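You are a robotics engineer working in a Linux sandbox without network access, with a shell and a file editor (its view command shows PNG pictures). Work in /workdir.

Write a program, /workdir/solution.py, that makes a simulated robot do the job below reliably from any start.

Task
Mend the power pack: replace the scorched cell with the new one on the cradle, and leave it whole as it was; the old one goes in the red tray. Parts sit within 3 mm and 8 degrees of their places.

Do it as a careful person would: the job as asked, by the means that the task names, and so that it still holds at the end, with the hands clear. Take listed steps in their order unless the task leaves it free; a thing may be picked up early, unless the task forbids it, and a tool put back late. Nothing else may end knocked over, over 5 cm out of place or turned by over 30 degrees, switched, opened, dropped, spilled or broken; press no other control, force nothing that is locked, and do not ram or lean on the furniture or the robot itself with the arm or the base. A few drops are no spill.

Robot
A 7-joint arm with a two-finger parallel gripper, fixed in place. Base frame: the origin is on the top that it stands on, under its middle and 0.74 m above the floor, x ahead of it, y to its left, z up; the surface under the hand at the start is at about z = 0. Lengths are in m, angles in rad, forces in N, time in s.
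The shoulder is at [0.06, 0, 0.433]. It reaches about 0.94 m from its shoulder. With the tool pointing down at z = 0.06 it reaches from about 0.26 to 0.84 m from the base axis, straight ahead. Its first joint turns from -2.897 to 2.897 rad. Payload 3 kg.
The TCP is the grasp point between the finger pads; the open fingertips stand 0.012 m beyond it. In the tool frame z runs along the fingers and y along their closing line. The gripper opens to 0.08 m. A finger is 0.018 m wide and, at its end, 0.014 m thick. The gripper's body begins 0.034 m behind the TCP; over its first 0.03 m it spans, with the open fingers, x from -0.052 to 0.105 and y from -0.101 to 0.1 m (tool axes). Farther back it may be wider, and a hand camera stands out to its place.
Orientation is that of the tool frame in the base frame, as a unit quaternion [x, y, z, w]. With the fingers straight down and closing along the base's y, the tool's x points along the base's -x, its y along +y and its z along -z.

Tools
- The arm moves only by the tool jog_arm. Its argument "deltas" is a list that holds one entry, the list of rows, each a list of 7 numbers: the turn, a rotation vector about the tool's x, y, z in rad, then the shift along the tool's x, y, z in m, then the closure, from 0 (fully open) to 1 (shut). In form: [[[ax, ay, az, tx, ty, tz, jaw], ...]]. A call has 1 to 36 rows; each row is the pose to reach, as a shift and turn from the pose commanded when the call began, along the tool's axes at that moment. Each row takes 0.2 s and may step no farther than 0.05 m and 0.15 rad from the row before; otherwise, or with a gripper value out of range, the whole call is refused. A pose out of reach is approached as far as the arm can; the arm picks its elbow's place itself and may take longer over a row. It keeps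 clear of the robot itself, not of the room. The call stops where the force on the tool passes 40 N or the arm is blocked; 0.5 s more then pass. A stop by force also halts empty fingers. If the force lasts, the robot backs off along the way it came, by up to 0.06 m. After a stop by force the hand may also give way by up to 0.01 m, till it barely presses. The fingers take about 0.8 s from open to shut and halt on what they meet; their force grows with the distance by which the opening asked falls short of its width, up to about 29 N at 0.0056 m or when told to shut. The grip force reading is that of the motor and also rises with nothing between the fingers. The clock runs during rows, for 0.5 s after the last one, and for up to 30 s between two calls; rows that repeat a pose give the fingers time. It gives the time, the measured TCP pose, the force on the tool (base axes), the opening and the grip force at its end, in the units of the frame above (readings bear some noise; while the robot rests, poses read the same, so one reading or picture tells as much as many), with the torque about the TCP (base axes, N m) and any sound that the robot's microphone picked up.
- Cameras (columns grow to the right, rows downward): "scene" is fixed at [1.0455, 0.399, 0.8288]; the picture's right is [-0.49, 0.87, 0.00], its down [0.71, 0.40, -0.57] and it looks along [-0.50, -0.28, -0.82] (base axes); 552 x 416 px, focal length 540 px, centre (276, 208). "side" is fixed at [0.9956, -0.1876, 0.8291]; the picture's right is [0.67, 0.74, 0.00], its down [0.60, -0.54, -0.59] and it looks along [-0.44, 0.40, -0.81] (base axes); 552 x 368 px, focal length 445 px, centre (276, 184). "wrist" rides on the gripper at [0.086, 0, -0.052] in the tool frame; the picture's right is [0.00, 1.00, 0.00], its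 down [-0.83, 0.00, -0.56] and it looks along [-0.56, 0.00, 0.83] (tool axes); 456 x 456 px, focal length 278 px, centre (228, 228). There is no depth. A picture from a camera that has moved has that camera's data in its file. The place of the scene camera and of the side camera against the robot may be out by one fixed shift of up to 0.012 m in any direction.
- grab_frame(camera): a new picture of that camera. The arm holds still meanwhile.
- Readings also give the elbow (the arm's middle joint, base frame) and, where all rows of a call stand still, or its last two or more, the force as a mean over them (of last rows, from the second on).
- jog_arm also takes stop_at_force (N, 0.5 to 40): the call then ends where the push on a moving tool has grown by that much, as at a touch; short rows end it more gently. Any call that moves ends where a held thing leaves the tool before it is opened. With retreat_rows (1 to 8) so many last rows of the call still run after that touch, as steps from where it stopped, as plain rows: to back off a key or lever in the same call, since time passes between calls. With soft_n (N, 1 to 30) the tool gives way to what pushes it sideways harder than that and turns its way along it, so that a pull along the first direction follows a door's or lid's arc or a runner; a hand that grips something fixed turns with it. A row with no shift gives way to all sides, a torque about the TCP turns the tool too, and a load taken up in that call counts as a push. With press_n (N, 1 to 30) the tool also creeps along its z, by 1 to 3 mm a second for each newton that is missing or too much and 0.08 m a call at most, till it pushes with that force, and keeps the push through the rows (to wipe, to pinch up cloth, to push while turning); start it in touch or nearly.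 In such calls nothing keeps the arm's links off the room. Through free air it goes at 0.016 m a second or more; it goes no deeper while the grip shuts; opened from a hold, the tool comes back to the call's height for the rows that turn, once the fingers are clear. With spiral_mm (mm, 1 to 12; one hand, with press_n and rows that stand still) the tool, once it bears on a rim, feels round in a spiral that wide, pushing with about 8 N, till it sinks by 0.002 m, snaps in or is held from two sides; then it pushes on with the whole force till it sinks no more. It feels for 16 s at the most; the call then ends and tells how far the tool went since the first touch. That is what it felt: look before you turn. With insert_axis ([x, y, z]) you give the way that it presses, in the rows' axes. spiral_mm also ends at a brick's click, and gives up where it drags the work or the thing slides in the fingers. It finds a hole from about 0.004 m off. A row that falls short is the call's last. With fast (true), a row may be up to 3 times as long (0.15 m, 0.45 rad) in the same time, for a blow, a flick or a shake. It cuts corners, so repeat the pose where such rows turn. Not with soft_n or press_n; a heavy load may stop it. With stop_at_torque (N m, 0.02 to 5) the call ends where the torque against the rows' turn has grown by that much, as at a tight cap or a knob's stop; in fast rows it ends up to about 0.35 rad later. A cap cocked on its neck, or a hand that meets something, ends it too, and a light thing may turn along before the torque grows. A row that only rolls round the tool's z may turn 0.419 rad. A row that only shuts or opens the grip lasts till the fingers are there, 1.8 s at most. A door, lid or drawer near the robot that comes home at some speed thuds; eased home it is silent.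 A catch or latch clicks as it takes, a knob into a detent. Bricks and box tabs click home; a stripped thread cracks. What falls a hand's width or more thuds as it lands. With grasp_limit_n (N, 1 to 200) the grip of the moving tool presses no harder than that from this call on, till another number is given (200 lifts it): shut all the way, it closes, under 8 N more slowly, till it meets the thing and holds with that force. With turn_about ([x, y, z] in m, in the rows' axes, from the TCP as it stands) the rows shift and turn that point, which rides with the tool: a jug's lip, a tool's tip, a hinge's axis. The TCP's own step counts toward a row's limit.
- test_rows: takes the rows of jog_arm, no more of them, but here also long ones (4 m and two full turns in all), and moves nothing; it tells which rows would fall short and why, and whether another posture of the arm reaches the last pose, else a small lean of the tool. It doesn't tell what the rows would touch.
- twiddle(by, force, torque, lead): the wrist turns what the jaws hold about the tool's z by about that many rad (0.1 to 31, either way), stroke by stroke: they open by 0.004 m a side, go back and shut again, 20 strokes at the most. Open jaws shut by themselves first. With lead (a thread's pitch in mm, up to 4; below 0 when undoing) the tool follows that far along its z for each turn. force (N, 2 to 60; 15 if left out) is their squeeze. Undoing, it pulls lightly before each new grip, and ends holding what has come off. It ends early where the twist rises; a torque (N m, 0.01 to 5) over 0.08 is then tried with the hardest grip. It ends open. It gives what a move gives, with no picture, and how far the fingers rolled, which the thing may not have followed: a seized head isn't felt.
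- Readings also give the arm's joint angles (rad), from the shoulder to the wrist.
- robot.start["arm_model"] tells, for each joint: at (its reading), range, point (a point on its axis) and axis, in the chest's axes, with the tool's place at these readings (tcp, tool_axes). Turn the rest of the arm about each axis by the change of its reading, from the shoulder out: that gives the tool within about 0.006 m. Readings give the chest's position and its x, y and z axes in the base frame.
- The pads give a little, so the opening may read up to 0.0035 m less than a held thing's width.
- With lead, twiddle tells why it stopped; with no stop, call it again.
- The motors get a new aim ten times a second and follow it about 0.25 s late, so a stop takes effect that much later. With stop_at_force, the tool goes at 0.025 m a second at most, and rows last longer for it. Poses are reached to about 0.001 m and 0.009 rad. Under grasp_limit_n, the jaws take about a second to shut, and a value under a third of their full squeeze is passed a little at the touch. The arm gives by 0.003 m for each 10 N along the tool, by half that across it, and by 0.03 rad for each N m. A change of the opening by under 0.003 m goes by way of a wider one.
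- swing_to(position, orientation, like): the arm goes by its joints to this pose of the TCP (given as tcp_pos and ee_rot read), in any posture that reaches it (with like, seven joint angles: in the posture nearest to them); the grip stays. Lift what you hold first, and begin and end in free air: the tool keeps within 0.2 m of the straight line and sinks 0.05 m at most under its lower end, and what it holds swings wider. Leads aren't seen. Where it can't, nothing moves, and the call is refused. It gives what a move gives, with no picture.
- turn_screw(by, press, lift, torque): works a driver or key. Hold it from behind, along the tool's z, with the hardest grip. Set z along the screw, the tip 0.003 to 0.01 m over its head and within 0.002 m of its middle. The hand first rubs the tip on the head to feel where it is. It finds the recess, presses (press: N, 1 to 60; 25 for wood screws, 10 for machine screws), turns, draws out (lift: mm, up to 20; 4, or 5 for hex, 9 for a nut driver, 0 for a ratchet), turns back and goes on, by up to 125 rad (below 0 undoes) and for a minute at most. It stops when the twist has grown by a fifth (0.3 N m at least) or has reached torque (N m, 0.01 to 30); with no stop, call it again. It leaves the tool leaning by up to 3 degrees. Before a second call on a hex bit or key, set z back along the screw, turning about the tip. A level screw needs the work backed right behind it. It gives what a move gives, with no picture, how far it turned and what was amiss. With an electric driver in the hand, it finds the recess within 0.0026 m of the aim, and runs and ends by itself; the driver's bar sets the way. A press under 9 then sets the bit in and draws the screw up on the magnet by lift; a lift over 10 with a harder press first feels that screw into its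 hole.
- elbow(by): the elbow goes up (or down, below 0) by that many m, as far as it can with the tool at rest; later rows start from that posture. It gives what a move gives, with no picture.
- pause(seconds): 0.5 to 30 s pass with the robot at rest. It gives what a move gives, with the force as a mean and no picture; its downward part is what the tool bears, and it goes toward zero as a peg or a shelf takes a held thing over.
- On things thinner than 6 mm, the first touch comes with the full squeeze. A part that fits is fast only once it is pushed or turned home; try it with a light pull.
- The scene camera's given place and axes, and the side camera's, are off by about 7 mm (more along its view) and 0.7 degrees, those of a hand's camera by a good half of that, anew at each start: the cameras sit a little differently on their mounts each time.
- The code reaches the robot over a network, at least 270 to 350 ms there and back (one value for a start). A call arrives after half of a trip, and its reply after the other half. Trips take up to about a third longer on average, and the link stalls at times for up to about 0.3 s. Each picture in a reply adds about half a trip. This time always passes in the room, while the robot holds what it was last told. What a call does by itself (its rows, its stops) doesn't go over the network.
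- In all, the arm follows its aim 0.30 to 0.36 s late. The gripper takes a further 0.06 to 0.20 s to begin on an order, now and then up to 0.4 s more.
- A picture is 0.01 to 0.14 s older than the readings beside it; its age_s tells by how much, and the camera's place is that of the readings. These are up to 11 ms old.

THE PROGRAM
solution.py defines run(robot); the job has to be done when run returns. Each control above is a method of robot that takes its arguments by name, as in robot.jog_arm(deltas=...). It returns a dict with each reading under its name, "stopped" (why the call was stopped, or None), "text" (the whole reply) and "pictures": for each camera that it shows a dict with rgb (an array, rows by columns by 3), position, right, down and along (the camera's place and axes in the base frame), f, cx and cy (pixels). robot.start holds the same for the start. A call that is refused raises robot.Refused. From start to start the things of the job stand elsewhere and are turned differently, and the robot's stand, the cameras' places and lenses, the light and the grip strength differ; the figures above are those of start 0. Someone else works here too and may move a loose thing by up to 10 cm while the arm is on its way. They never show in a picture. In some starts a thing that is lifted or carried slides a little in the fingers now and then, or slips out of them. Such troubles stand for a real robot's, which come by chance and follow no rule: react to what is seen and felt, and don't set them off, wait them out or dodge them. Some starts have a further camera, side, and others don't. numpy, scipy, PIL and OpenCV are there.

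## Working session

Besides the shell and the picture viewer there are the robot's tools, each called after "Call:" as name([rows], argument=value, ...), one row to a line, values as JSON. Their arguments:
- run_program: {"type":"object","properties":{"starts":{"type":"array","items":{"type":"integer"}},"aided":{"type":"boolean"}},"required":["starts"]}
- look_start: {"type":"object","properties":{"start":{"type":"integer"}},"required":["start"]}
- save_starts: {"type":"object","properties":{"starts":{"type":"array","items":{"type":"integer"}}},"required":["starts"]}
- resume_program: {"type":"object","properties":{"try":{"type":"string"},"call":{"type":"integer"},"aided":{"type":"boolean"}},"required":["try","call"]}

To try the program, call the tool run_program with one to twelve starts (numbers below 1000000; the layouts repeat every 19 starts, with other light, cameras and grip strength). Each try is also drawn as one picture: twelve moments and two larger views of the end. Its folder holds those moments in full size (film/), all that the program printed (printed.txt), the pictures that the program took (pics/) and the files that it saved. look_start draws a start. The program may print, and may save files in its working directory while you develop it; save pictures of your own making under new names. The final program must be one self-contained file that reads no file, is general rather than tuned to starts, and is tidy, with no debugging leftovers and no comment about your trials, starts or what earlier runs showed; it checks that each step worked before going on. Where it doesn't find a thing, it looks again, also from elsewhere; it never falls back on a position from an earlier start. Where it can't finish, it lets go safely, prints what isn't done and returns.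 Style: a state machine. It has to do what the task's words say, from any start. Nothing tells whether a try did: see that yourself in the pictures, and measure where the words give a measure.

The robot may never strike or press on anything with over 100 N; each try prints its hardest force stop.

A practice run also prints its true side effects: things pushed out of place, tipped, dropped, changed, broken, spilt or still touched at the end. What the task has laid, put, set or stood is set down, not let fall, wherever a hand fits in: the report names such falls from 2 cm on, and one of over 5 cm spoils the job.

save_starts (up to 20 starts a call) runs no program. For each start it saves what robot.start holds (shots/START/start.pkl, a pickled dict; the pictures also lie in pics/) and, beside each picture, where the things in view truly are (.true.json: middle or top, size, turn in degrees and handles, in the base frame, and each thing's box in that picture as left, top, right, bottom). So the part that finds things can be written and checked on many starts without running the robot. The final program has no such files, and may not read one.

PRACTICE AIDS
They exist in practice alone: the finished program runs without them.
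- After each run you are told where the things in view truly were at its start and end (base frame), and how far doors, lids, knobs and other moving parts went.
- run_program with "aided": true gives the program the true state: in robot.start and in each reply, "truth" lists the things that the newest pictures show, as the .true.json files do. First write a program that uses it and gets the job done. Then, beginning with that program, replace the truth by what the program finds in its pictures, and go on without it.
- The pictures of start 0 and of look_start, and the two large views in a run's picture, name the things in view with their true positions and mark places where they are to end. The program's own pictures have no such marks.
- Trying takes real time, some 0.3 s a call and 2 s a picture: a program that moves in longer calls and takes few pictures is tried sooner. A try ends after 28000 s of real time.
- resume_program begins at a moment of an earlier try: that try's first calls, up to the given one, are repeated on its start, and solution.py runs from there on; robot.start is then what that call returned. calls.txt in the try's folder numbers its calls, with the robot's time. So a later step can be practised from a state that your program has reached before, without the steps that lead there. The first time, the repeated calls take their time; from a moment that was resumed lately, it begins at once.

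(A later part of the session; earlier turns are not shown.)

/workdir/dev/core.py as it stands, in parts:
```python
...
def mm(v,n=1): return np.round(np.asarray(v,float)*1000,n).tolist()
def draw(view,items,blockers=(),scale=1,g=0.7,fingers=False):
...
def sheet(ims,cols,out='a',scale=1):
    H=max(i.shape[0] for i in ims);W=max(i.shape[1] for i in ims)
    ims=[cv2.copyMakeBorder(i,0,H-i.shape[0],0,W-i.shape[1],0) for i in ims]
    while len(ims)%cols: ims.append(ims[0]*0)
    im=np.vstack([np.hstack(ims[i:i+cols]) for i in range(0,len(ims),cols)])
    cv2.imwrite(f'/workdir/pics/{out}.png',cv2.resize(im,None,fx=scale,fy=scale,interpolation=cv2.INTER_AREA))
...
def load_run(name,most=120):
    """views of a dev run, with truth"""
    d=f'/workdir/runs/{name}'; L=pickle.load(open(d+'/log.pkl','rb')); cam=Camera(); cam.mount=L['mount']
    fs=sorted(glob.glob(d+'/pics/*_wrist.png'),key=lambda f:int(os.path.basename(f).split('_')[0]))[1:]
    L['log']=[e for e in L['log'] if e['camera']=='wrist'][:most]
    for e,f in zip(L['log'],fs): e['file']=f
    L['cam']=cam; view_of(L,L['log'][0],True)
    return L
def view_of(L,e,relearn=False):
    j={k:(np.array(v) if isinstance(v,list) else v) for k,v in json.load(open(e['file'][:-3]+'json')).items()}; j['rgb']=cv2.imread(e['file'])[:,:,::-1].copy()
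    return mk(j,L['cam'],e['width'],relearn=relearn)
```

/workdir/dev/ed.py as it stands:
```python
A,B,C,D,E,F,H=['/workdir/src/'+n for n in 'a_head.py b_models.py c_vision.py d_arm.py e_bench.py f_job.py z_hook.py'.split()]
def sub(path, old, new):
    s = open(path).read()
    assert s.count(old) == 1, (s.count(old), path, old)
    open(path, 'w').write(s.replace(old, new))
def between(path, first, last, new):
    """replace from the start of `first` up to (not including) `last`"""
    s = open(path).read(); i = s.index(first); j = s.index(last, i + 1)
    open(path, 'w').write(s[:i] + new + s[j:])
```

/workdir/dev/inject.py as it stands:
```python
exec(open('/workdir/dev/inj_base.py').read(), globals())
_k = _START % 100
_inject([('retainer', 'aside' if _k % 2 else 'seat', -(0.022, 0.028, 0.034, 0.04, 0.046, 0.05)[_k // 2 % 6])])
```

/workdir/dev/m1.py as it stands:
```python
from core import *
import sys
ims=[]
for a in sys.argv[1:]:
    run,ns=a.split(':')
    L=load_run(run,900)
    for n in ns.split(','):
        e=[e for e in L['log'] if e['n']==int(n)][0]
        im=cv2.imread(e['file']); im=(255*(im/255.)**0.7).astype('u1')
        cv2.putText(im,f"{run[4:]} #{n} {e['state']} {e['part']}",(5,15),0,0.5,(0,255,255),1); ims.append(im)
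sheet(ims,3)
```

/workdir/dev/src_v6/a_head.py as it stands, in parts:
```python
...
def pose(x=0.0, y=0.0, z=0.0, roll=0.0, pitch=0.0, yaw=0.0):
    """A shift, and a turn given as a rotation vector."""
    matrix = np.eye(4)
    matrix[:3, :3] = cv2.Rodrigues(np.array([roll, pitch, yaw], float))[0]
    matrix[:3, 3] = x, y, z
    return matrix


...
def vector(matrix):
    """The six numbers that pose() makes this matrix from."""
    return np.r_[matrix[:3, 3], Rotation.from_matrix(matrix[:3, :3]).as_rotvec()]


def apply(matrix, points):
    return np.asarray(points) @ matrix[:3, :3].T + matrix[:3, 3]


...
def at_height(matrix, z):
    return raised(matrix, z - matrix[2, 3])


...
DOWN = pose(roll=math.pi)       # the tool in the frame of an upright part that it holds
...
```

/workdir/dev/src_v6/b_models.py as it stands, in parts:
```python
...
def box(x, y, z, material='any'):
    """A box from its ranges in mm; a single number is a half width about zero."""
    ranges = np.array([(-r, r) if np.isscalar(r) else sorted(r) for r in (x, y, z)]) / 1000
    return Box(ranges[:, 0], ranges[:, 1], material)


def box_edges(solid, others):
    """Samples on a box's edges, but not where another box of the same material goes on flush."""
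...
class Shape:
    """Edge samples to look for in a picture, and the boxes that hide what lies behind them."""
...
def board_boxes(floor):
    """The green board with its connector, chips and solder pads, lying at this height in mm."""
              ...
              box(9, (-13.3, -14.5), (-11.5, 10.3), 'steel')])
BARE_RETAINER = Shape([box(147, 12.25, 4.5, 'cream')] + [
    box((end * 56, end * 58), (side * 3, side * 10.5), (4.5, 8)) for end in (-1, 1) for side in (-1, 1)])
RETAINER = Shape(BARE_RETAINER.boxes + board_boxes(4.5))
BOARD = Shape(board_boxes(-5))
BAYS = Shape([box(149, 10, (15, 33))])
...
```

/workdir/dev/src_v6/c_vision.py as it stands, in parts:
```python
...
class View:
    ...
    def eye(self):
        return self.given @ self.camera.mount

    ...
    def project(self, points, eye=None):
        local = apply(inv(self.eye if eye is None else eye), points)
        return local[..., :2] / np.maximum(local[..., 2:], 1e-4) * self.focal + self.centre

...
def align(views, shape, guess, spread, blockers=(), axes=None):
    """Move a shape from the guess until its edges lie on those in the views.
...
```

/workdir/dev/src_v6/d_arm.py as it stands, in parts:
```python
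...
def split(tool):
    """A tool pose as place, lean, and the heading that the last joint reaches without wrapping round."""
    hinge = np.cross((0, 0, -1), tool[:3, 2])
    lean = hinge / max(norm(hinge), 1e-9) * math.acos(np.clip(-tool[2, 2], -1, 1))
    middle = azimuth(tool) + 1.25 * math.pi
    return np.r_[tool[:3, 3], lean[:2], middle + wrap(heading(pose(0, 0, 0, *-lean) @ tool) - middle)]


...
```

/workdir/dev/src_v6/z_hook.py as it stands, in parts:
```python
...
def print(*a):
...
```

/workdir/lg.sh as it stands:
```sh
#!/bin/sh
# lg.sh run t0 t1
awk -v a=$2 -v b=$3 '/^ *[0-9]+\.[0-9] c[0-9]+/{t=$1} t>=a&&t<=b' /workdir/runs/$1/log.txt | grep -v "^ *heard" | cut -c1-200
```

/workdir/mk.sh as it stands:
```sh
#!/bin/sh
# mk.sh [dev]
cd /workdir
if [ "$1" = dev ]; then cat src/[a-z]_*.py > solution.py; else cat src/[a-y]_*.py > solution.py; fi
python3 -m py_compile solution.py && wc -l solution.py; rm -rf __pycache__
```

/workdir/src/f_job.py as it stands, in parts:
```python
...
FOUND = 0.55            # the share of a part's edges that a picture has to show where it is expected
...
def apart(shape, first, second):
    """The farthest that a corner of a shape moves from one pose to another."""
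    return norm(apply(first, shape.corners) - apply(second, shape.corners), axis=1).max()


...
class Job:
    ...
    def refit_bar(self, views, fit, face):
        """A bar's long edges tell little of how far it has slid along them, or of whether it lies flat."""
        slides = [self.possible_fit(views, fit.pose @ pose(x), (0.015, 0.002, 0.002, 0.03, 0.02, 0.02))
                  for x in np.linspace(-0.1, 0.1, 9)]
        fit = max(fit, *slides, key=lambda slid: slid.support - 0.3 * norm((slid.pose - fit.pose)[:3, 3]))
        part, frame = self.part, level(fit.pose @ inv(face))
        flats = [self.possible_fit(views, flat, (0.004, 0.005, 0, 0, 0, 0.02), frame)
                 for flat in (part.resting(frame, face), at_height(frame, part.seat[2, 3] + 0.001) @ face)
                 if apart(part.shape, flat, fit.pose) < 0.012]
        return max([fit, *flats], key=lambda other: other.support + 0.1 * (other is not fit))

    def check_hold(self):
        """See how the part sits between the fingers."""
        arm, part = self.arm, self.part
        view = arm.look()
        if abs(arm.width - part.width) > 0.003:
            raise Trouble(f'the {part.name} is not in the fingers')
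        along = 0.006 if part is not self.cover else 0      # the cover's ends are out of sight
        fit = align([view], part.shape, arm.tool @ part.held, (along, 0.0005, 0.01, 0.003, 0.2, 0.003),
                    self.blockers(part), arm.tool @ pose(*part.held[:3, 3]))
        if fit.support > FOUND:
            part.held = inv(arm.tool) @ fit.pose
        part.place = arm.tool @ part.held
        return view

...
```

View /workdir/pics/a.png

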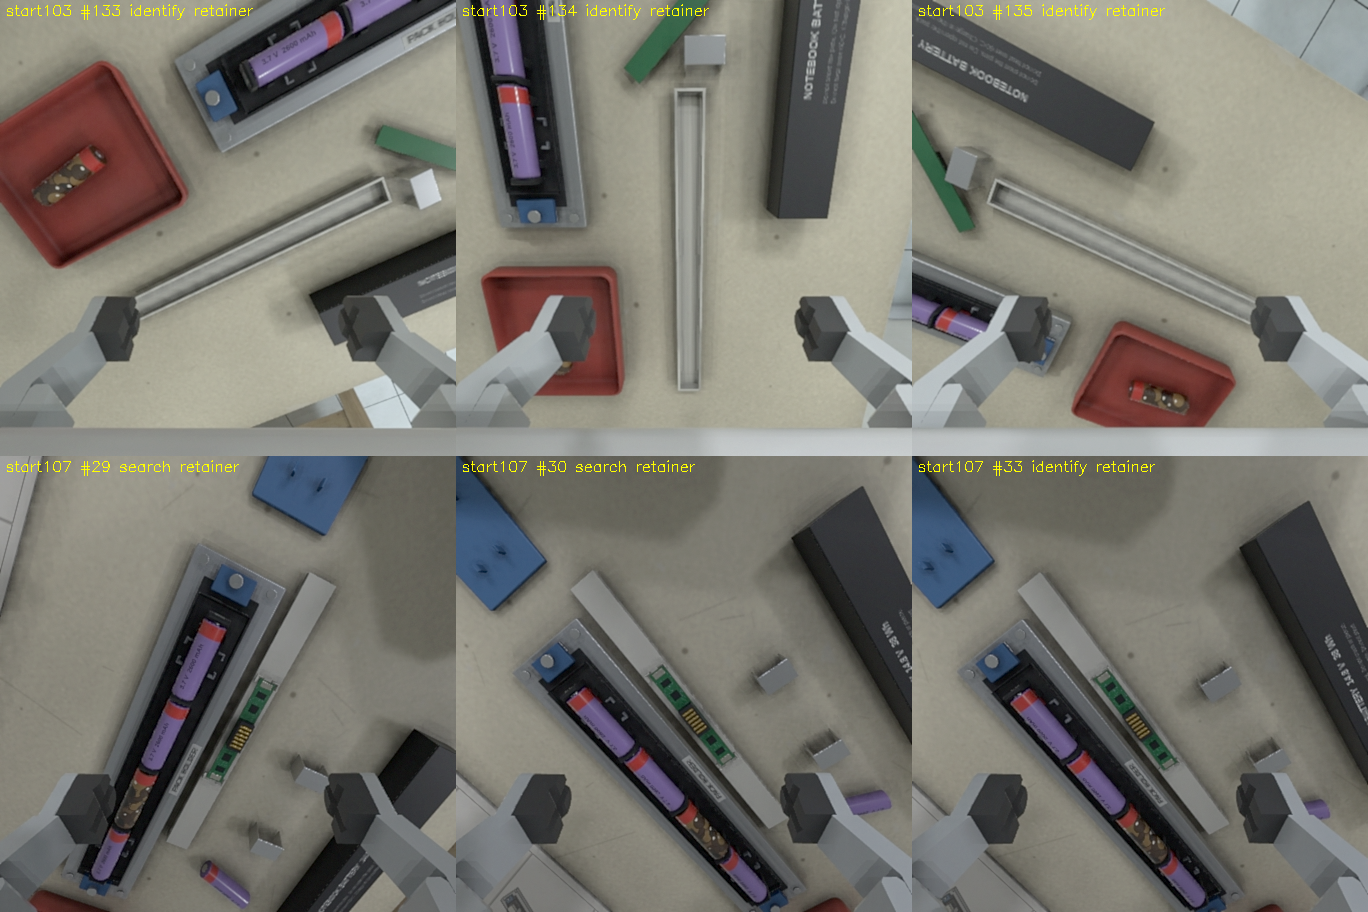

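```bash
cd /workdir/dev; python3 m1.py 047_start107:38,39,40,43,70,71; cd ..; cat dev/core.py | head -70; python3 - <<'EOF'
import glob,re
rows=[]
for f in sorted(glob.glob('/workdir/runs/0[34]*_start*/log.txt')):
    st=None
    for l in open(f):
        m=re.match(r' *[\d.]+ c\d+ (\w+) (.*)',l)
        if m: st=(m[1],m[2].split()[0] if m[2].split() else ''); first=True; continue
        m=re.match(r' *fit#(\d+) ([\d.]+) moved\[(.*?)\].*true-est\[(\S+) (\S+) (\S+)',l)
        if m and st and st[0] in('lift','insert','set_down') and first:
            first=False
            if float(m[2])<0.58: rows.append((f.split('/')[3],st,m[1],m[2],m[3],m[4],m[5],m[6]))
print(len(rows))
for r in sorted(rows,key=lambda r:r[3])[:32]: print(*r)
EOF
```

```text
import glob,os,pickle,time,json
for _f in sorted(glob.glob('/workdir/src/[a-y]_*.py')): exec(compile(open(_f).read(),_f,'exec'))
from maps import truth
def tpose(t): return pose(*t['centre'],yaw=math.radians(t['yaw']))
def mm(v,n=1): return np.round(np.asarray(v,float)*1000,n).tolist()
def draw(view,items,blockers=(),scale=1,g=0.7,fingers=False):
    im=view.rgb if hasattr(view,'rgb') else np.repeat(view.contrast[...,:1],3,2)
    im=cv2.resize((255*(np.clip(im,0,255)/255.)**g).astype('u1')[:,:,::-1].copy(),None,fx=scale,fy=scale,interpolation=cv2.INTER_CUBIC)
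    for k,(sh,pl) in enumerate(items):
        e=visible_edges(view,sh,pl,blockers)
        for u in view.project(apply(pl,e['point'])): cv2.circle(im,tuple(int(x) for x in np.round((u+.5)*scale-.5)),1,[(0,255,0),(0,0,255),(255,0,255),(255,255,0)][k%4],-1)
    if fingers:
        for b in finger_boxes(view.opening):
            c=np.array(list(itertools.product(*zip(b.low,b.high)))); h=cv2.convexHull((view.project(apply(view.tool,c))*scale).astype('i4')); cv2.polylines(im,[h],True,(0,255,255),1)
    return im
def sheet(ims,cols,out='a',scale=1):
    H=max(i.shape[0] for i in ims);W=max(i.shape[1] for i in ims)
    ims=[cv2.copyMakeBorder(i,0,H-i.shape[0],0,W-i.shape[1],0) for i in ims]
    while len(ims)%cols: ims.append(ims[0]*0)
    im=np.vstack([np.hstack(ims[i:i+cols]) for i in range(0,len(ims),cols)])
    cv2.imwrite(f'/workdir/pics/{out}.png',cv2.resize(im,None,fx=scale,fy=scale,interpolation=cv2.INTER_AREA))
def mk(pic,cam,opening=None,**k):
    v=View(pic,cam,opening,**k); v.rgb=pic['rgb']; return v
def load_run(name,most=120):
    """views of a dev run, with truth"""
    d=f'/workdir/runs/{name}'; L=pickle.load(open(d+'/log.pkl','rb')); cam=Camera(); cam.mount=L['mount']
    fs=sorted(glob.glob(d+'/pics/*_wrist.png'),key=lambda f:int(os.path.basename(f).split('_')[0]))[1:]
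    L['log']=[e for e in L['log'] if e['camera']=='wrist'][:most]
    for e,f in zip(L['log'],fs): e['file']=f
    L['cam']=cam; view_of(L,L['log'][0],True)
    return L
def view_of(L,e,relearn=False):
    j={k:(np.array(v) if isinstance(v,list) else v) for k,v in json.load(open(e['file'][:-3]+'json')).items()}; j['rgb']=cv2.imread(e['file'])[:,:,::-1].copy()
    return mk(j,L['cam'],e['width'],relearn=relearn)
74
046_start107 ('set_down', 'clip') 15 0.35 -2.2 -0.0 0.0 0.0 -10.0 0.1 5.7 0.9 0.3
039_start2 ('set_down', 'retainer') 55 0.42 1.0 0.5 -10.8 0.5 -189.9 0.3 -0.5 -0.9 11.0
046_start107 ('lift', 'clip') 14 0.44 3.5 0.2 3.2 -0.3 -40.6 -0.2 0.5 -0.1 -2.7
046_start116 ('set_down', 'scorched') 26 0.46 -5.5 -0.0 -2.7 -0.0 147.2 -1.6 15.5 -0.6 -2.1
033_start61 ('lift', 'clip') 43 0.47 -0.5 -0.2 1.5 -0.4 -41.4 -0.2 0.9 0.3 -1.4
033_start60 ('lift', 'clip') 43 0.48 -0.0 0.0 1.5 -0.4 6.4 0.0 0.1 0.2 -1.7
047_start100 ('set_down', 'clip') 15 0.48 -0.1 0.0 0.1 -0.3 -68.8 -0.1 0.7 -0.7 -0.8
033_start60 ('lift', 'clip') 57 0.49 -0.0 0.0 1.4 0.6 -19.0 0.2 0.2 0.4 -1.3
033_start61 ('set_down', 'clip') 18 0.49 -0.2 0.0 -0.0 -0.5 -38.1 0.1 0.4 -0.2 -1.1
045_start100 ('set_down', 'clip') 15 0.49 -0.0 0.0 -0.2 -0.1 21.7 0.2 0.5 -0.6 -0.4
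033_start60 ('set_down', 'clip') 18 0.50 0.0 0.0 0.0 0.0 -10.1 -0.1 0.2 0.5 -1.5
045_start106 ('set_down', 'clip') 26 0.50 -0.2 0.0 -0.1 -0.1 -16.5 0.0 0.7 -1.0 -0.1
037_start78 ('lift', 'clip') 54 0.51 0.5 0.1 1.5 0.2 -3.4 0.1 -0.5 0.4 -1.7
045_start106 ('lift', 'clip') 62 0.51 -0.8 0.4 0.1 -0.3 5.5 -0.1 0.6 -0.5 0.0
037_start53 ('lift', 'clip') 50 0.52 -0.8 0.2 0.2 0.8 -5.0 0.3 0.8 0.2 -0.6
039_start2 ('lift', 'clip') 26 0.52 0.5 0.2 1.3 0.1 -11.2 0.3 -0.7 0.0 -1.1
039_start2 ('lift', 'retainer') 80 0.52 2.0 0.8 -6.5 0.1 -134.4 -0.6 -1.3 -1.0 8.2
039_start3 ('lift', 'clip') 63 0.52 0.4 0.0 1.6 0.1 -0.1 0.3 0.1 0.1 -1.9
039_start8 ('set_down', 'clip') 18 0.52 0.0 0.0 0.0 -0.9 -16.9 -0.3 0.5 -0.1 -1.5
047_start101 ('lift', 'clip') 190 0.52 -0.1 0.1 -10.5 1.1 -80.5 0.3 0.5 0.1 -1.2
033_start60 ('set_down', 'clip') 15 0.53 -0.1 0.0 -0.0 -0.1 -39.6 0.0 0.6 -0.4 -1.6
037_start62 ('set_down', 'clip') 18 0.53 -0.1 -0.0 -2.9 0.6 26.2 0.3 -0.2 -0.3 -0.8
037_start62 ('lift', 'clip') 47 0.53 0.3 0.3 1.3 0.2 8.0 0.1 0.2 -0.8 -1.5
039_start4 ('set_down', 'clip') 26 0.53 0.1 -0.0 -0.1 -0.0 14.4 -0.1 -0.0 -0.3 -1.2
045_start107 ('set_down', 'clip') 18 0.53 -0.1 0.1 -0.2 -0.5 15.8 -0.2 -0.3 -0.6 -1.2
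045_start110 ('lift', 'clip') 112 0.53 -0.3 0.1 1.3 -0.6 -9.9 -0.3 0.2 0.1 -1.2
046_start118 ('set_down', 'clip') 18 0.53 -0.2 0.0 -0.1 0.5 -32.7 -0.0 0.3 0.2 -0.6
047_start107 ('set_down', 'clip') 15 0.53 -0.2 0.0 -0.1 -0.0 2.1 -0.1 -0.1 0.0 -0.6
033_start61 ('set_down', 'clip') 15 0.54 -0.2 0.0 -0.1 -0.4 -26.6 -0.5 0.5 -0.1 -1.6
037_start59 ('lift', 'clip') 54 0.54 -0.9 0.2 0.8 -0.2 3.1 -0.1 -0.2 -0.3 -0.7
038_start53 ('set_down', 'clip') 18 0.54 -0.0 0.0 -0.1 0.2 8.0 0.1 0.4 0.1 -0.8
039_start11 ('set_down', 'clip') 48 0.54 0.0 0.0 0.0 -0.5 -23.7 -0.5 0.7 -0.5 -1.5
```

View /workdir/pics/a.png

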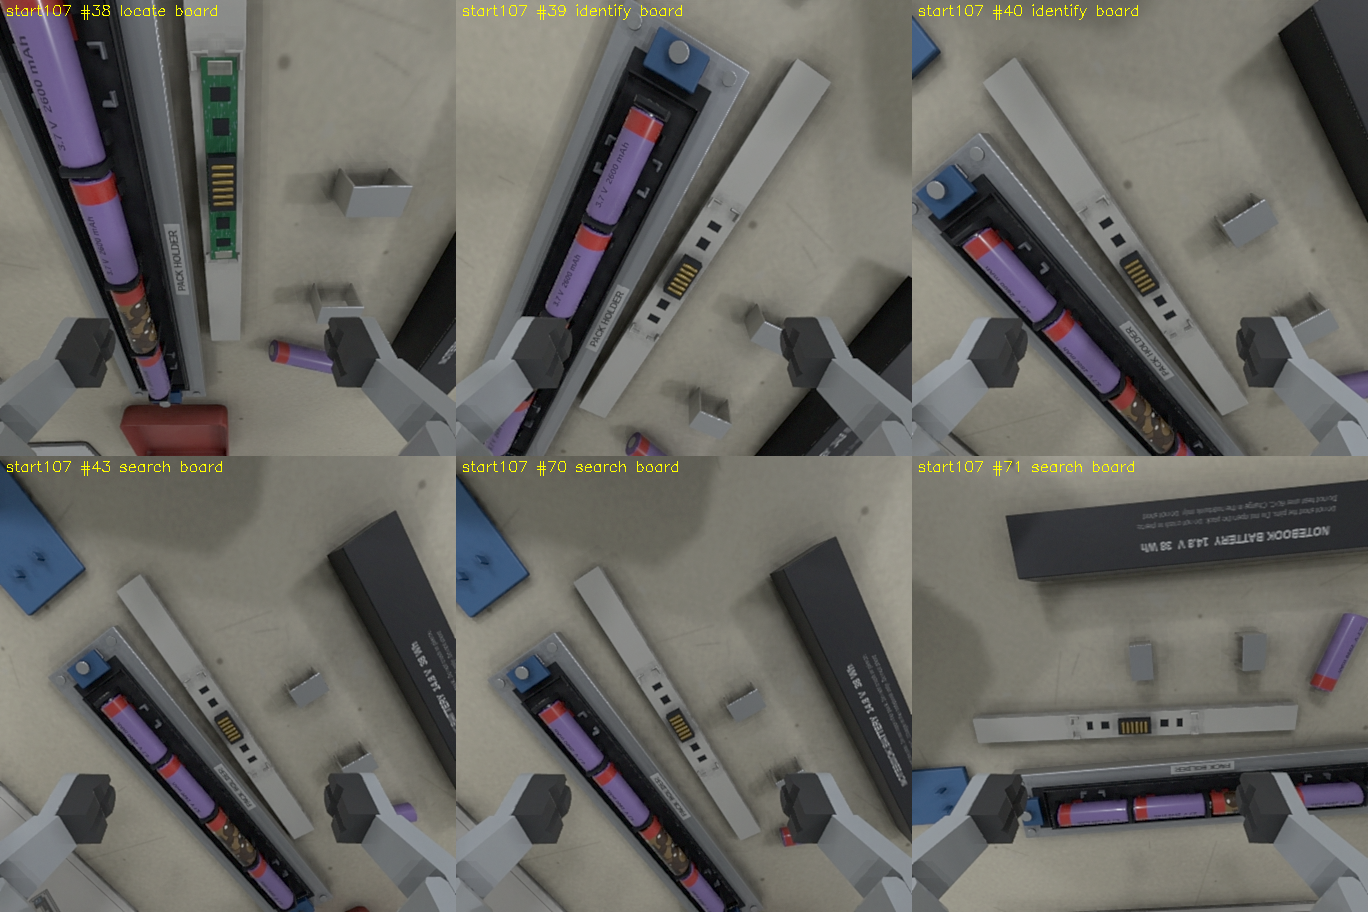

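```bash
cd /workdir/dev; cat > t_rim.py <<'EOF'
from core import *
L=load_run('047_start103',900)
es=[e for e in L['log'] if e['n'] in (133,134,135)]
vs=[view_of(L,e) for e in es]
t=[t for t in es[-1]['truth'] if t['name']=='cell retainer'][0]; print(t['centre'],t['yaw'],t['foot_top_z'],t.get('size'))
T=pose(*np.array(t['centre'])+L['offset'],yaw=math.radians(t['yaw'])); T=at_height(T,0.008)@DOWN
def shape(w):
    rim=[(p,s,(-np.eye(3)[2],)*2,True,'any') for p,s,*_ in box_edges(box(147-w,12.25-w,(-4.5,2)),[]) if p[2]<-0.0044]
    return Shape(BARE_RETAINER.boxes,rim)
ask=L['pack']@pose(-0.2212,-0.1294,0.0141,2.699,0.001,-0.004)
for w in (0,1.5,2,2.5,3):
    sh=shape(w) if w else BARE_RETAINER
    out=[]
    for g,sp in ((T,(0.004,0.005,0,0,0,0.02)),(T,(0.02,0.015,0.01,0.25,0.15,0.3)),(ask,(0.015,0.002,0.002,0.03,0.02,0.02))):
        f=align(vs,sh,g,sp); out.append(f'{f.support:.2f} {mm(vector(inv(T)@f.pose))[1:4]}')
    print(w,*out)
v=vs[1]; im=draw(v,[(shape(2),T)],scale=6); u=(v.project(apply(T,[[0.12,0,0],[-0.12,0,0]]))*6).astype(int)
sheet([im[y-230:y+230,x-200:x+200] for x,y in u],2)
EOF
python3 t_rim.py
```

```text
[0.394, 0.626, 0.006] -135.0 [0.0, 0.013] [0.294, 0.024, 0.013]
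0 0.75 [0.3, 0.0, 0.0] 0.79 [-0.1, -2.4, 6.1] 0.93 [-0.3, -6.1, -445.4]
1.5 0.79 [-0.3, 0.0, -0.0] 0.88 [-0.8, -3.2, -67.1] 0.93 [-0.3, -7.1, -411.9]
2 0.82 [0.2, 0.0, -0.0] 0.86 [-0.2, -2.2, 10.9] 0.82 [-0.8, -5.6, -401.9]
2.5 0.83 [0.2, 0.0, 0.0] 0.87 [-0.1, -2.3, 9.4] 0.84 [-0.5, -5.1, -445.0]
3 0.80 [0.3, 0.0, 0.0] 0.85 [-0.1, -2.4, 7.1] 0.86 [-0.1, -5.9, -442.5]
```

View /workdir/pics/a.png

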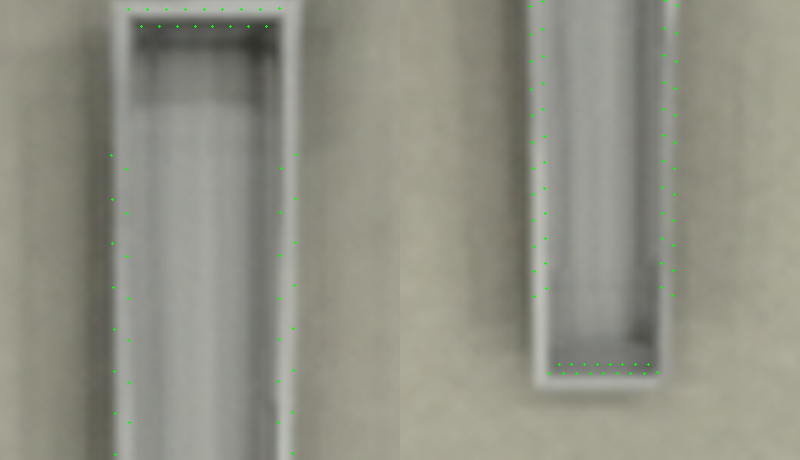

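```bash
cd /workdir/dev; cat > p3.py <<'EOF'
from ed import *
sub(B, """BARE_RETAINER = Shape([box(147, 12.25, 4.5, 'cream')] + [
    box((end * 56, end * 58), (side * 3, side * 10.5), (4.5, 8)) for end in (-1, 1) for side in (-1, 1)])
RETAINER = Shape(BARE_RETAINER.boxes + board_boxes(4.5))
""", """RETAINER_BOXES = [box(147, 12.25, 4.5, 'cream'), *(box((end * 56, end * 58), (side * 3, side * 10.5), (4.5, 8))
                                                   for end in (-1, 1) for side in (-1, 1))]
HOLLOW_RIM = [(point, span, [(0, 0, -1)] * 2, True, 'any')
              for point, span, faces, *_ in box_edges(box(144.8, 10.05, 4.5), []) if np.sum(faces, 0)[2] < 0]
BARE_RETAINER = Shape(RETAINER_BOXES, HOLLOW_RIM)
RETAINER = Shape(RETAINER_BOXES + board_boxes(4.5))
""")
sub(F, """(0.004, 0.005, 0, 0, 0, 0.02), frame)""", """(0.004, 0.005, 0.002, 0, 0, 0.02), frame)""")
sub(F, """                 if apart(part.shape, flat, fit.pose) < 0.012]
        return max([fit, *flats], key=lambda other: other.support + 0.1 * (other is not fit))""",
"""                 if apart(part.shape, flat, fit.pose) < 0.015]
        return max([fit, *flats], key=lambda other: other.support + 0.1 * (1 + self.misses) * (other is not fit))""")
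sub(F, """        if fit.support > FOUND:
            part.held = inv(arm.tool) @ fit.pose
""", """        if fit.support > FOUND - 0.1 * (part in self.clips):      # the fingers hide much of a clip
            part.held = inv(arm.tool) @ fit.pose
""")
EOF
python3 p3.py; cd ..; ./lg.sh 047_start101 600 1400 | grep -E "^ *[0-9]+\.[0-9] c|Setback|held" | awk '{printf "%s; ", substr($0,1,60)}' | tr -s ' ' | cut -c1-2600; echo; ./lg.sh 047_start100 1070 1080 | cut -c1-150;  ./lg.sh 047_start107 509 523 | cut -c1-150 | grep -v "q jog"
```

```text
 603.1 c226 read_polarity new cell seat; 609.0 c228 identify new cell seat; 622.7 c234 locate new cell seat; 632.4 c237 grasp new cell seat; held -0.2 -0.0 -7.5 0.0 -3.5 -0.0 w 0.0173; 641.1 c240 lift new cell seat; 642.7 c242 carry new cell seat; 648.6 c243 insert new cell seat; 657.2 c249 verify new cell seat; 659.6 c251 identify retainer seat; 672.7 c257 locate retainer seat; 685.8 c259 tip retainer seat; Setback: the retainer had fallen over.; 698.2 c263 recover retainer seat; 701.5 c265 identify retainer seat; 713.8 c271 locate retainer seat; 726.9 c273 grasp retainer seat; held -0.2 -0.0 -7.8 1570.8 -1.4 1.4 w 0.0084; 735.6 c276 lift retainer seat; 737.2 c278 carry retainer seat; Setback: the retainer needs a better grip.; 737.2 c278 recover retainer aside; 737.2 c278 lift retainer aside; 739.2 c280 carry retainer aside; 745.8 c281 set_down retainer aside; 753.0 c286 identify retainer seat; 765.5 c292 locate retainer seat; 784.5 c296 tip retainer seat; Setback: the retainer had fallen over.; 803.8 c302 recover retainer seat; 807.2 c304 identify retainer seat; 819.4 c310 locate retainer seat; 830.6 c312 grasp retainer seat; held 0.3 -0.0 -8.5 -0.0 -1.8 -0.0 w 0.0235; 840.0 c316 lift retainer seat; 841.6 c318 carry retainer seat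; 847.0 c319 insert retainer seat; 853.8 c324 verify retainer seat; 856.5 c326 locate board seat; 860.0 c328 grasp board seat; held -0.7 -0.0 -11.1 3141.6 -0.0 2.3 w 0.0149; 867.4 c331 lift board seat; 869.0 c333 carry board seat; Setback: the board needs a better grip.; 869.0 c333 recover board aside; 869.0 c333 lift board aside; 871.1 c335 carry board aside; 876.1 c336 set_down board aside; 883.7 c341 identify board seat; 896.2 c347 locate board seat; 912.4 c351 grasp board seat; held -1.0 -0.0 -10.5 0.0 3140.2 -0.0 w 0.0155; 921.3 c355 lift board seat; 922.8 c357 carry board seat; Setback: the board needs a better grip.; 922.8 c357 recover board aside; 922.8 c357 lift board aside; 924.8 c359 carry board aside; 927.8 c360 set_down board aside; 935.3 c365 identify board seat; 951.2 c372 locate board seat; 960.5 c374 grasp board seat; held 13.9 -0.0 -10.7 -3141.6 0.0 -4.1 w 0.0152; 968.1 c377 lift board seat; 969.5 c379 carry board seat; Setback: the board needs a better grip.; 969.5 c379 recover board aside; 969.5 c379 lift board aside; 971.5 c381 carry board aside; 974.5 c382 set_down board aside; 981.7 c387 identify board seat; 994.3 c393 locate board seat; 1003.4 c395 grasp board seat; held -13.6 -0.0 -11.8 3141.6 0.0 0.0 w 0.0151; 1011.1 c398 lift board seat; 1013.0 c400 carry board seat; Setback: the board needs a better

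1071.5 c423 grasp retainer seat
      q jog_arm [1.03, 0.75, -0.34, 2.38, 1.12, 0.26, -1.01] elbow [0.22, 0.22, 0.61]
      STOP call 425 t 1078.0: stopped in row 3: the force on the tool passed its limit at 40 N (the readings are from after the st w 0.0441
      touch 6 at 0.5 0.6 4.1 from goal
Setback: the fingers met something over the retainer.
1078.0 c425 recover retainer seat
      q jog_arm [1.04, 0.75, -0.34, 2.38, 1.12, 0.26, -1.01] elbow [0.22, 0.22, 0.61]
 509.0 c194 search board aside
      last (58.5 -61.0 5.0 | 0 0 -6)
      leads
 509.0 c194 locate retainer aside
 509.0 c194 nudge retainer aside
      STOP call 196 t 520.9: stopped in row 2: the force on the tool passed its limit at 40 N (the readings are from after the st w 0.0
      touch 2 at -0.9 0.5 15.6 from goal
Setback: the retainer lay too close to something.
 522.9 c197 recover retainer aside
```

```bash
cd /workdir; echo "exec(open('/workdir/dev/inj_base.py').read(), globals())" > dev/inject.py; ./mk.sh; grep -c "DEV HOOK" solution.py
```

```text
1619 solution.py
0
```

Call:
run_program(starts=[1000,1001,1002,1003,1004,1005,1006,1007,1008,1009,1010,1011])

```text
start 1000: the program ran to its end; ended at 1438 s after 549 calls; force stops 0; side effects: none; picture: runs/048_start1000/film.png
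truly, at the start (base frame, m): cell middle [0.461, 0.341, 0.009], turned -66.0 degrees; battery cover middle [0.47, 0.166, 0.032], turned -135.0 degrees; scrap top [0.679, 0.375, 0.004], turned -135.0 degrees; red tray middle [0.679, 0.375, 0.011], turned -135.0 degrees
truly, at the end (base frame, m): cell middle [0.496, 0.191, 0.024], turned -135.0 degrees; cell retainer middle [0.471, 0.166, 0.033], turned -135.0 degrees; steel clip middle [0.546, 0.241, 0.027], turned -135.0 degrees; battery cover middle [0.467, 0.165, 0.056], turned -156.0 degrees; scorched cell middle [0.686, 0.375, 0.013], turned -149.0 degrees; scrap top [0.679, 0.375, 0.004], turned -135.0 degrees; cradle middle [0.262, -0.021, 0.008], turned -135.0 degrees
Setback: the cover is not in the fingers.
Stopping: the fingers can neither get round the cover nor move it.
Not done: the cover is not in its seat.

start 1001: the program ran to its end; ended at 512 s after 251 calls; force stops 0; side effects: none; picture: runs/048_start1001/film.png
truly, at the start (base frame, m): cell middle [0.139, 0.496, 0.009], turned -12.0 degrees; battery cover middle [0.329, 0.378, 0.032], turned -135.0 degrees; scrap top [0.537, 0.587, 0.004], turned -135.0 degrees; leaflet middle [0.465, 0.193, 0.133], turned -152.0 degrees
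truly, at the end (base frame, m): cell middle [0.354, 0.403, 0.024], turned -135.0 degrees; battery cover middle [0.329, 0.378, 0.032], turned -135.0 degrees; scorched cell middle [0.541, 0.595, 0.013], turned -129.0 degrees; scrap top [0.537, 0.587, 0.004], turned -135.0 degrees; leaflet middle [0.465, 0.193, 0.133], turned -152.0 degrees; cradle middle [0.12, 0.191, 0.008], turned -135.0 degrees; red tray middle [0.537, 0.587, 0.011], turned -135.0 degrees
Setback: the fingers did not close on the clip.
Setback: the cover did not go in.
The pack is mended.

start 1002: the program ran to its end; ended at 389 s after 201 calls; force stops 0; side effects: none; picture: runs/048_start1002/film.png
truly, at the start (base frame, m): cell middle [0.279, 0.386, 0.009], turned 97.0 degrees; battery cover middle [0.165, 0.5, 0.032], turned -90.0 degrees; scrap top [0.165, 0.795, 0.004], turned -90.0 degrees
truly, at the end (base frame, m): cell middle [0.165, 0.536, 0.024], turned -90.0 degrees; battery cover middle [0.165, 0.5, 0.032], turned -90.0 degrees; scorched cell middle [0.166, 0.781, 0.013], turned -98.0 degrees; scrap top [0.165, 0.795, 0.004], turned -90.0 degrees; cradle middle [0.15, 0.22, 0.008], turned -90.0 degrees; leaflet middle [0.468, 0.552, 0.133], turned -98.0 degrees; red tray middle [0.165, 0.795, 0.011], turned -90.0 degrees
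The pack is mended.

start 1003: the program ran to its end; ended at 450 s after 232 calls; force stops 0; side effects: none; picture: runs/048_start1003/film.png
truly, at the start (base frame, m): cell middle [0.233, 0.142, 0.009], turned -29.0 degrees; battery cover middle [0.47, 0.166, 0.032], turned -135.0 degrees; scrap top [0.679, 0.375, 0.004], turned -135.0 degrees; leaflet middle [0.587, -0.075, 0.133], turned -147.0 degrees; cradle middle [0.262, -0.021, 0.008], turned -135.0 degrees; red tray middle [0.679, 0.375, 0.011], turned -135.0 degrees
truly, at the end (base frame, m): cell middle [0.495, 0.191, 0.024], turned -135.0 degrees; battery cover middle [0.47, 0.166, 0.032], turned -135.0 degrees; scorched cell middle [0.69, 0.383, 0.013], turned -149.0 degrees; scrap top [0.679, 0.375, 0.004], turned -135.0 degrees; cradle middle [0.262, -0.021, 0.008], turned -135.0 degrees; leaflet middle [0.587, -0.075, 0.133], turned -147.0 degrees; red tray middle [0.679, 0.375, 0.011], turned -135.0 degrees
Setback: the new cell needs a better grip.
The pack is mended.

start 1004: the program ran to its end; ended at 460 s after 250 calls; force stops 0; side effects: none; picture: runs/048_start1004/film.png
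truly, at the start (base frame, m): cell middle [0.149, 0.494, 0.009], turned -71.0 degrees; battery cover middle [0.258, 0.378, 0.032], turned -135.0 degrees; scrap top [0.467, 0.587, 0.004], turned -135.0 degrees; red tray middle [0.467, 0.587, 0.011], turned -135.0 degrees; leaflet middle [0.351, 0.16, 0.133], turned -122.0 degrees
truly, at the end (base frame, m): cell middle [0.283, 0.403, 0.024], turned -135.0 degrees; battery cover middle [0.258, 0.378, 0.032], turned -135.0 degrees; scorched cell middle [0.471, 0.595, 0.013], turned -125.0 degrees; scrap top [0.467, 0.587, 0.004], turned -135.0 degrees; leaflet middle [0.351, 0.16, 0.133], turned -122.0 degrees; cradle middle [0.05, 0.191, 0.008], turned -135.0 degrees; red tray middle [0.467, 0.587, 0.011], turned -135.0 degrees
Setback: the clip needs a better grip.
The pack is mended.

start 1005: the program ran to its end; ended at 429 s after 223 calls; force stops 0; side effects: none; picture: runs/048_start1005/film.png
truly, at the start (base frame, m): cell middle [0.402, -0.011, 0.009], turned 39.0 degrees; battery cover middle [0.47, 0.166, 0.032], turned -135.0 degrees; scrap top [0.679, 0.375, 0.004], turned -135.0 degrees; red tray middle [0.679, 0.375, 0.011], turned -135.0 degrees
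truly, at the end (base frame, m): cell middle [0.495, 0.191, 0.024], turned -135.0 degrees; battery cover middle [0.47, 0.166, 0.032], turned -135.0 degrees; scorched cell middle [0.686, 0.374, 0.013], turned -149.0 degrees; scrap top [0.679, 0.375, 0.004], turned -135.0 degrees; cradle middle [0.262, -0.021, 0.008], turned -135.0 degrees; leaflet middle [0.614, -0.108, 0.133], turned -119.0 degrees; red tray middle [0.679, 0.375, 0.011], turned -135.0 degrees
Setback: the new cell needs a better grip.
The pack is mended.

start 1006: the program ran to its end; ended at 423 s after 207 calls; force stops 0; side effects: none; picture: runs/048_start1006/film.png
truly, at the start (base frame, m): cell middle [0.331, 0.295, 0.009], turned 42.0 degrees; battery cover middle [0.435, 0.272, 0.032], turned -135.0 degrees; scrap top [0.644, 0.481, 0.004], turned -135.0 degrees; cradle middle [0.226, 0.085, 0.008], turned -135.0 degrees; leaflet middle [0.709, 0.143, 0.133], turned -140.0 degrees; red tray middle [0.644, 0.481, 0.011], turned -135.0 degrees
truly, at the end (base frame, m): cell middle [0.459, 0.297, 0.024], turned -135.0 degrees; battery cover middle [0.435, 0.272, 0.032], turned -135.0 degrees; scorched cell middle [0.654, 0.481, 0.013], turned -141.0 degrees; scrap top [0.644, 0.481, 0.004], turned -135.0 degrees; cradle middle [0.226, 0.085, 0.008], turned -135.0 degrees; leaflet middle [0.709, 0.143, 0.133], turned -140.0 degrees; red tray middle [0.644, 0.481, 0.011], turned -135.0 degrees
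The pack is mended.

start 1007: the program ran to its end; ended at 426 s after 223 calls; force stops 0; side effects: none; picture: runs/048_start1007/film.png
truly, at the start (base frame, m): cell middle [0.318, -0.06, 0.009], turned 108.0 degrees; battery cover middle [0.5, 0.135, 0.032], turned 180.0 degrees; scrap top [0.795, 0.135, 0.004], turned 180.0 degrees; leaflet middle [0.583, -0.181, 0.133], turned 174.0 degrees; tape measure middle [0.12, -0.24, 0.033], turned 155.0 degrees
truly, at the end (base frame, m): cell middle [0.535, 0.135, 0.024], turned -180.0 degrees; battery cover middle [0.5, 0.135, 0.032], turned -180.0 degrees; scorched cell middle [0.803, 0.137, 0.013], turned -170.0 degrees; scrap top [0.795, 0.135, 0.004], turned 180.0 degrees; cradle middle [0.22, 0.15, 0.008], turned 180.0 degrees; leaflet middle [0.583, -0.181, 0.133], turned 174.0 degrees; red tray middle [0.795, 0.135, 0.011], turned 180.0 degrees
Setback: the new cell needs a better grip.
The pack is mended.

start 1008: the program ran to its end; ended at 401 s after 214 calls; force stops 0; side effects: none; picture: runs/048_start1008/film.png
truly, at the start (base frame, m): cell middle [0.294, -0.036, 0.009], turned 114.0 degrees; battery cover middle [0.5, 0.135, 0.032], turned 180.0 degrees; scrap top [0.795, 0.135, 0.004], turned 180.0 degrees; leaflet middle [0.595, -0.168, 0.133], turned -167.0 degrees; cradle middle [0.22, 0.15, 0.008], turned 180.0 degrees; red tray middle [0.795, 0.135, 0.011], turned 180.0 degrees
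truly, at the end (base frame, m): cell middle [0.535, 0.135, 0.024], turned 180.0 degrees; battery cover middle [0.5, 0.135, 0.032], turned 180.0 degrees; scorched cell middle [0.799, 0.137, 0.013], turned -169.0 degrees; scrap top [0.795, 0.135, 0.004], turned 180.0 degrees; cradle middle [0.22, 0.15, 0.008], turned 180.0 degrees; leaflet middle [0.595, -0.168, 0.133], turned -167.0 degrees; red tray middle [0.795, 0.135, 0.011], turned 180.0 degrees
The pack is mended.

start 1009: the program ran to its end; ended at 459 s after 242 calls; force stops 0; side effects: none; picture: runs/048_start1009/film.png
truly, at the start (base frame, m): cell middle [0.235, 0.039, 0.009], turned 73.0 degrees; battery cover middle [0.435, 0.131, 0.032], turned -135.0 degrees; scrap top [0.644, 0.339, 0.004], turned -135.0 degrees; leaflet middle [0.686, -0.019, 0.133], turned -125.0 degrees; cradle middle [0.226, -0.057, 0.008], turned -135.0 degrees
truly, at the end (base frame, m): cell middle [0.459, 0.156, 0.024], turned -135.0 degrees; battery cover middle [0.435, 0.131, 0.032], turned -135.0 degrees; scorched cell middle [0.654, 0.348, 0.013], turned -150.0 degrees; scrap top [0.644, 0.339, 0.004], turned -135.0 degrees; cradle middle [0.226, -0.057, 0.008], turned -135.0 degrees; leaflet middle [0.686, -0.019, 0.133], turned -125.0 degrees; red tray middle [0.644, 0.339, 0.011], turned -135.0 degrees
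Setback: the new cell needs a better grip.
The pack is mended.

start 1010: the program ran to its end; ended at 427 s after 234 calls; force stops 0; side effects: none; picture: runs/048_start1010/film.png
truly, at the start (base frame, m): cell middle [0.251, 0.265, 0.009], turned 140.0 degrees; battery cover middle [0.506, 0.201, 0.032], turned -135.0 degrees; scrap top [0.714, 0.41, 0.004], turned -135.0 degrees
truly, at the end (base frame, m): cell middle [0.53, 0.227, 0.024], turned -135.0 degrees; battery cover middle [0.506, 0.201, 0.032], turned -135.0 degrees; scorched cell middle [0.704, 0.403, 0.013], turned -148.0 degrees; scrap top [0.714, 0.41, 0.004], turned -135.0 degrees; cradle middle [0.297, 0.014, 0.008], turned -135.0 degrees; leaflet middle [0.688, 0.018, 0.133], turned -134.0 degrees; red tray middle [0.714, 0.41, 0.011], turned -135.0 degrees
The pack is mended.

start 1011: the program ran to its end; ended at 393 s after 215 calls; force stops 0; side effects: none; picture: runs/048_start1011/film.png
truly, at the start (base frame, m): cell middle [0.42, 0.375, 0.009], turned -8.0 degrees; battery cover middle [0.47, 0.166, 0.032], turned -135.0 degrees; scrap top [0.679, 0.375, 0.004], turned -135.0 degrees
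truly, at the end (base frame, m): cell middle [0.496, 0.19, 0.024], turned -135.0 degrees; battery cover middle [0.47, 0.166, 0.032], turned -135.0 degrees; scorched cell middle [0.686, 0.374, 0.013], turned -149.0 degrees; scrap top [0.679, 0.375, 0.004], turned -135.0 degrees; cradle middle [0.262, -0.021, 0.008], turned -135.0 degrees; leaflet middle [0.679, -0.049, 0.133], turned -128.0 degrees; red tray middle [0.679, 0.375, 0.011], turned -135.0 degrees
The pack is mended.
```

View /workdir/runs/048_start1000/film.png

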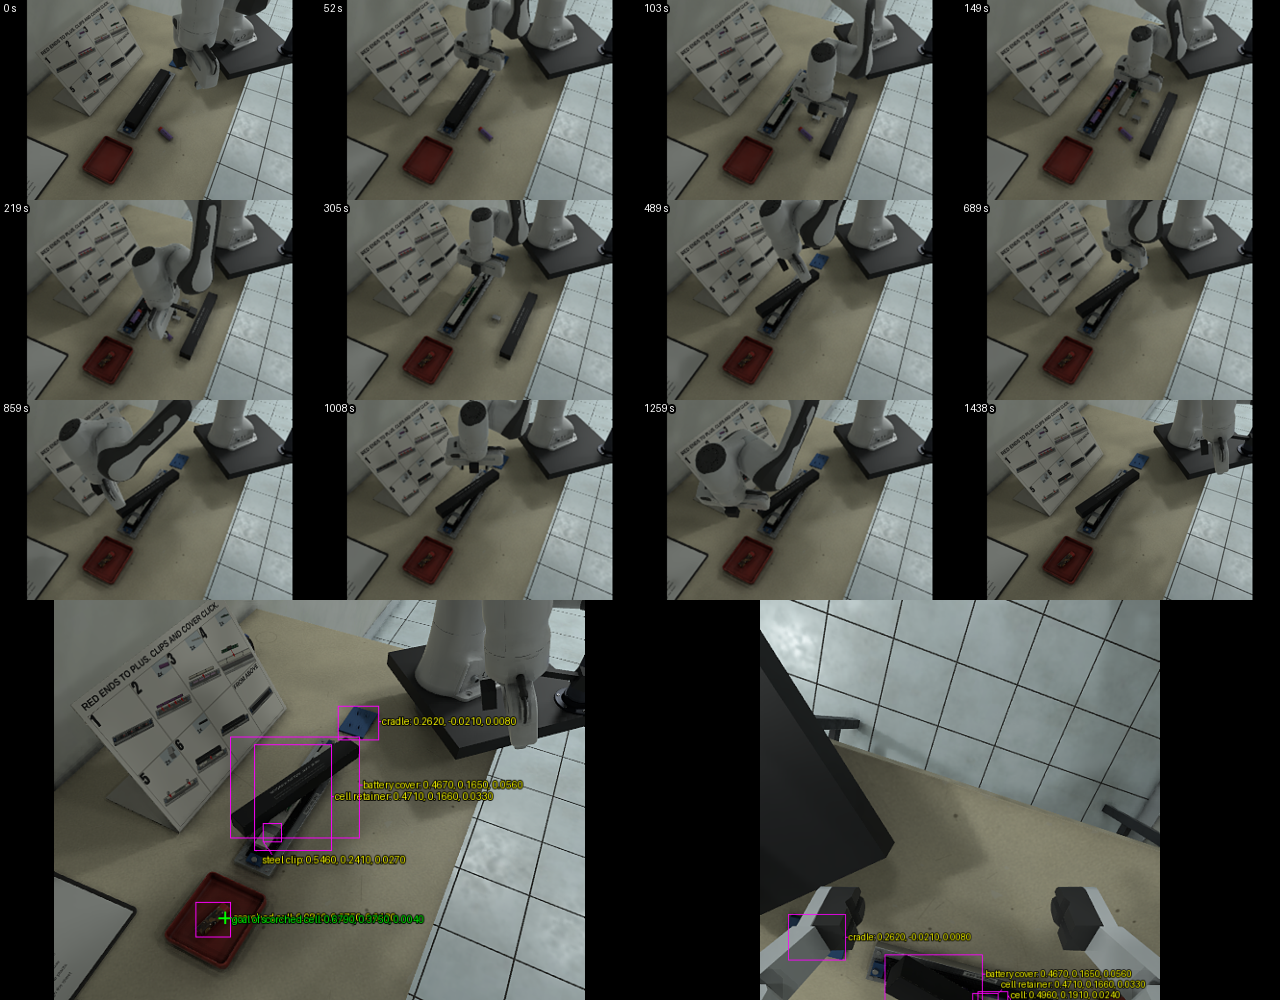

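```bash
cd /workdir; cp solution.py dev/final_048.py; awk '$0 ~ /left the tool/ || NR%25==0' runs/048_start1000/calls.txt | cut -c1-110 | head -30; ls runs/048_start1000/pics | tail -2; ./mk.sh dev
```

```text
25 63.1 s jog_arm
50 112.2 s jog_arm
75 156.6 s jog_arm
100 210.0 s jog_arm
125 258.0 s grab_frame
150 302.8 s jog_arm
175 343.6 s jog_arm
200 404.3 s jog_arm
225 463.9 s grab_frame
250 534.4 s grab_frame
275 610.8 s grab_frame
300 678.2 s grab_frame
325 752.6 s grab_frame
350 823.1 s grab_frame
375 897.1 s swing_to
400 953.8 s grab_frame
425 1035.5 s jog_arm
450 1123.6 s jog_arm
475 1195.7 s grab_frame
500 1284.3 s jog_arm
525 1358.7 s jog_arm
606_wrist.json
606_wrist.png
1746 solution.py
```

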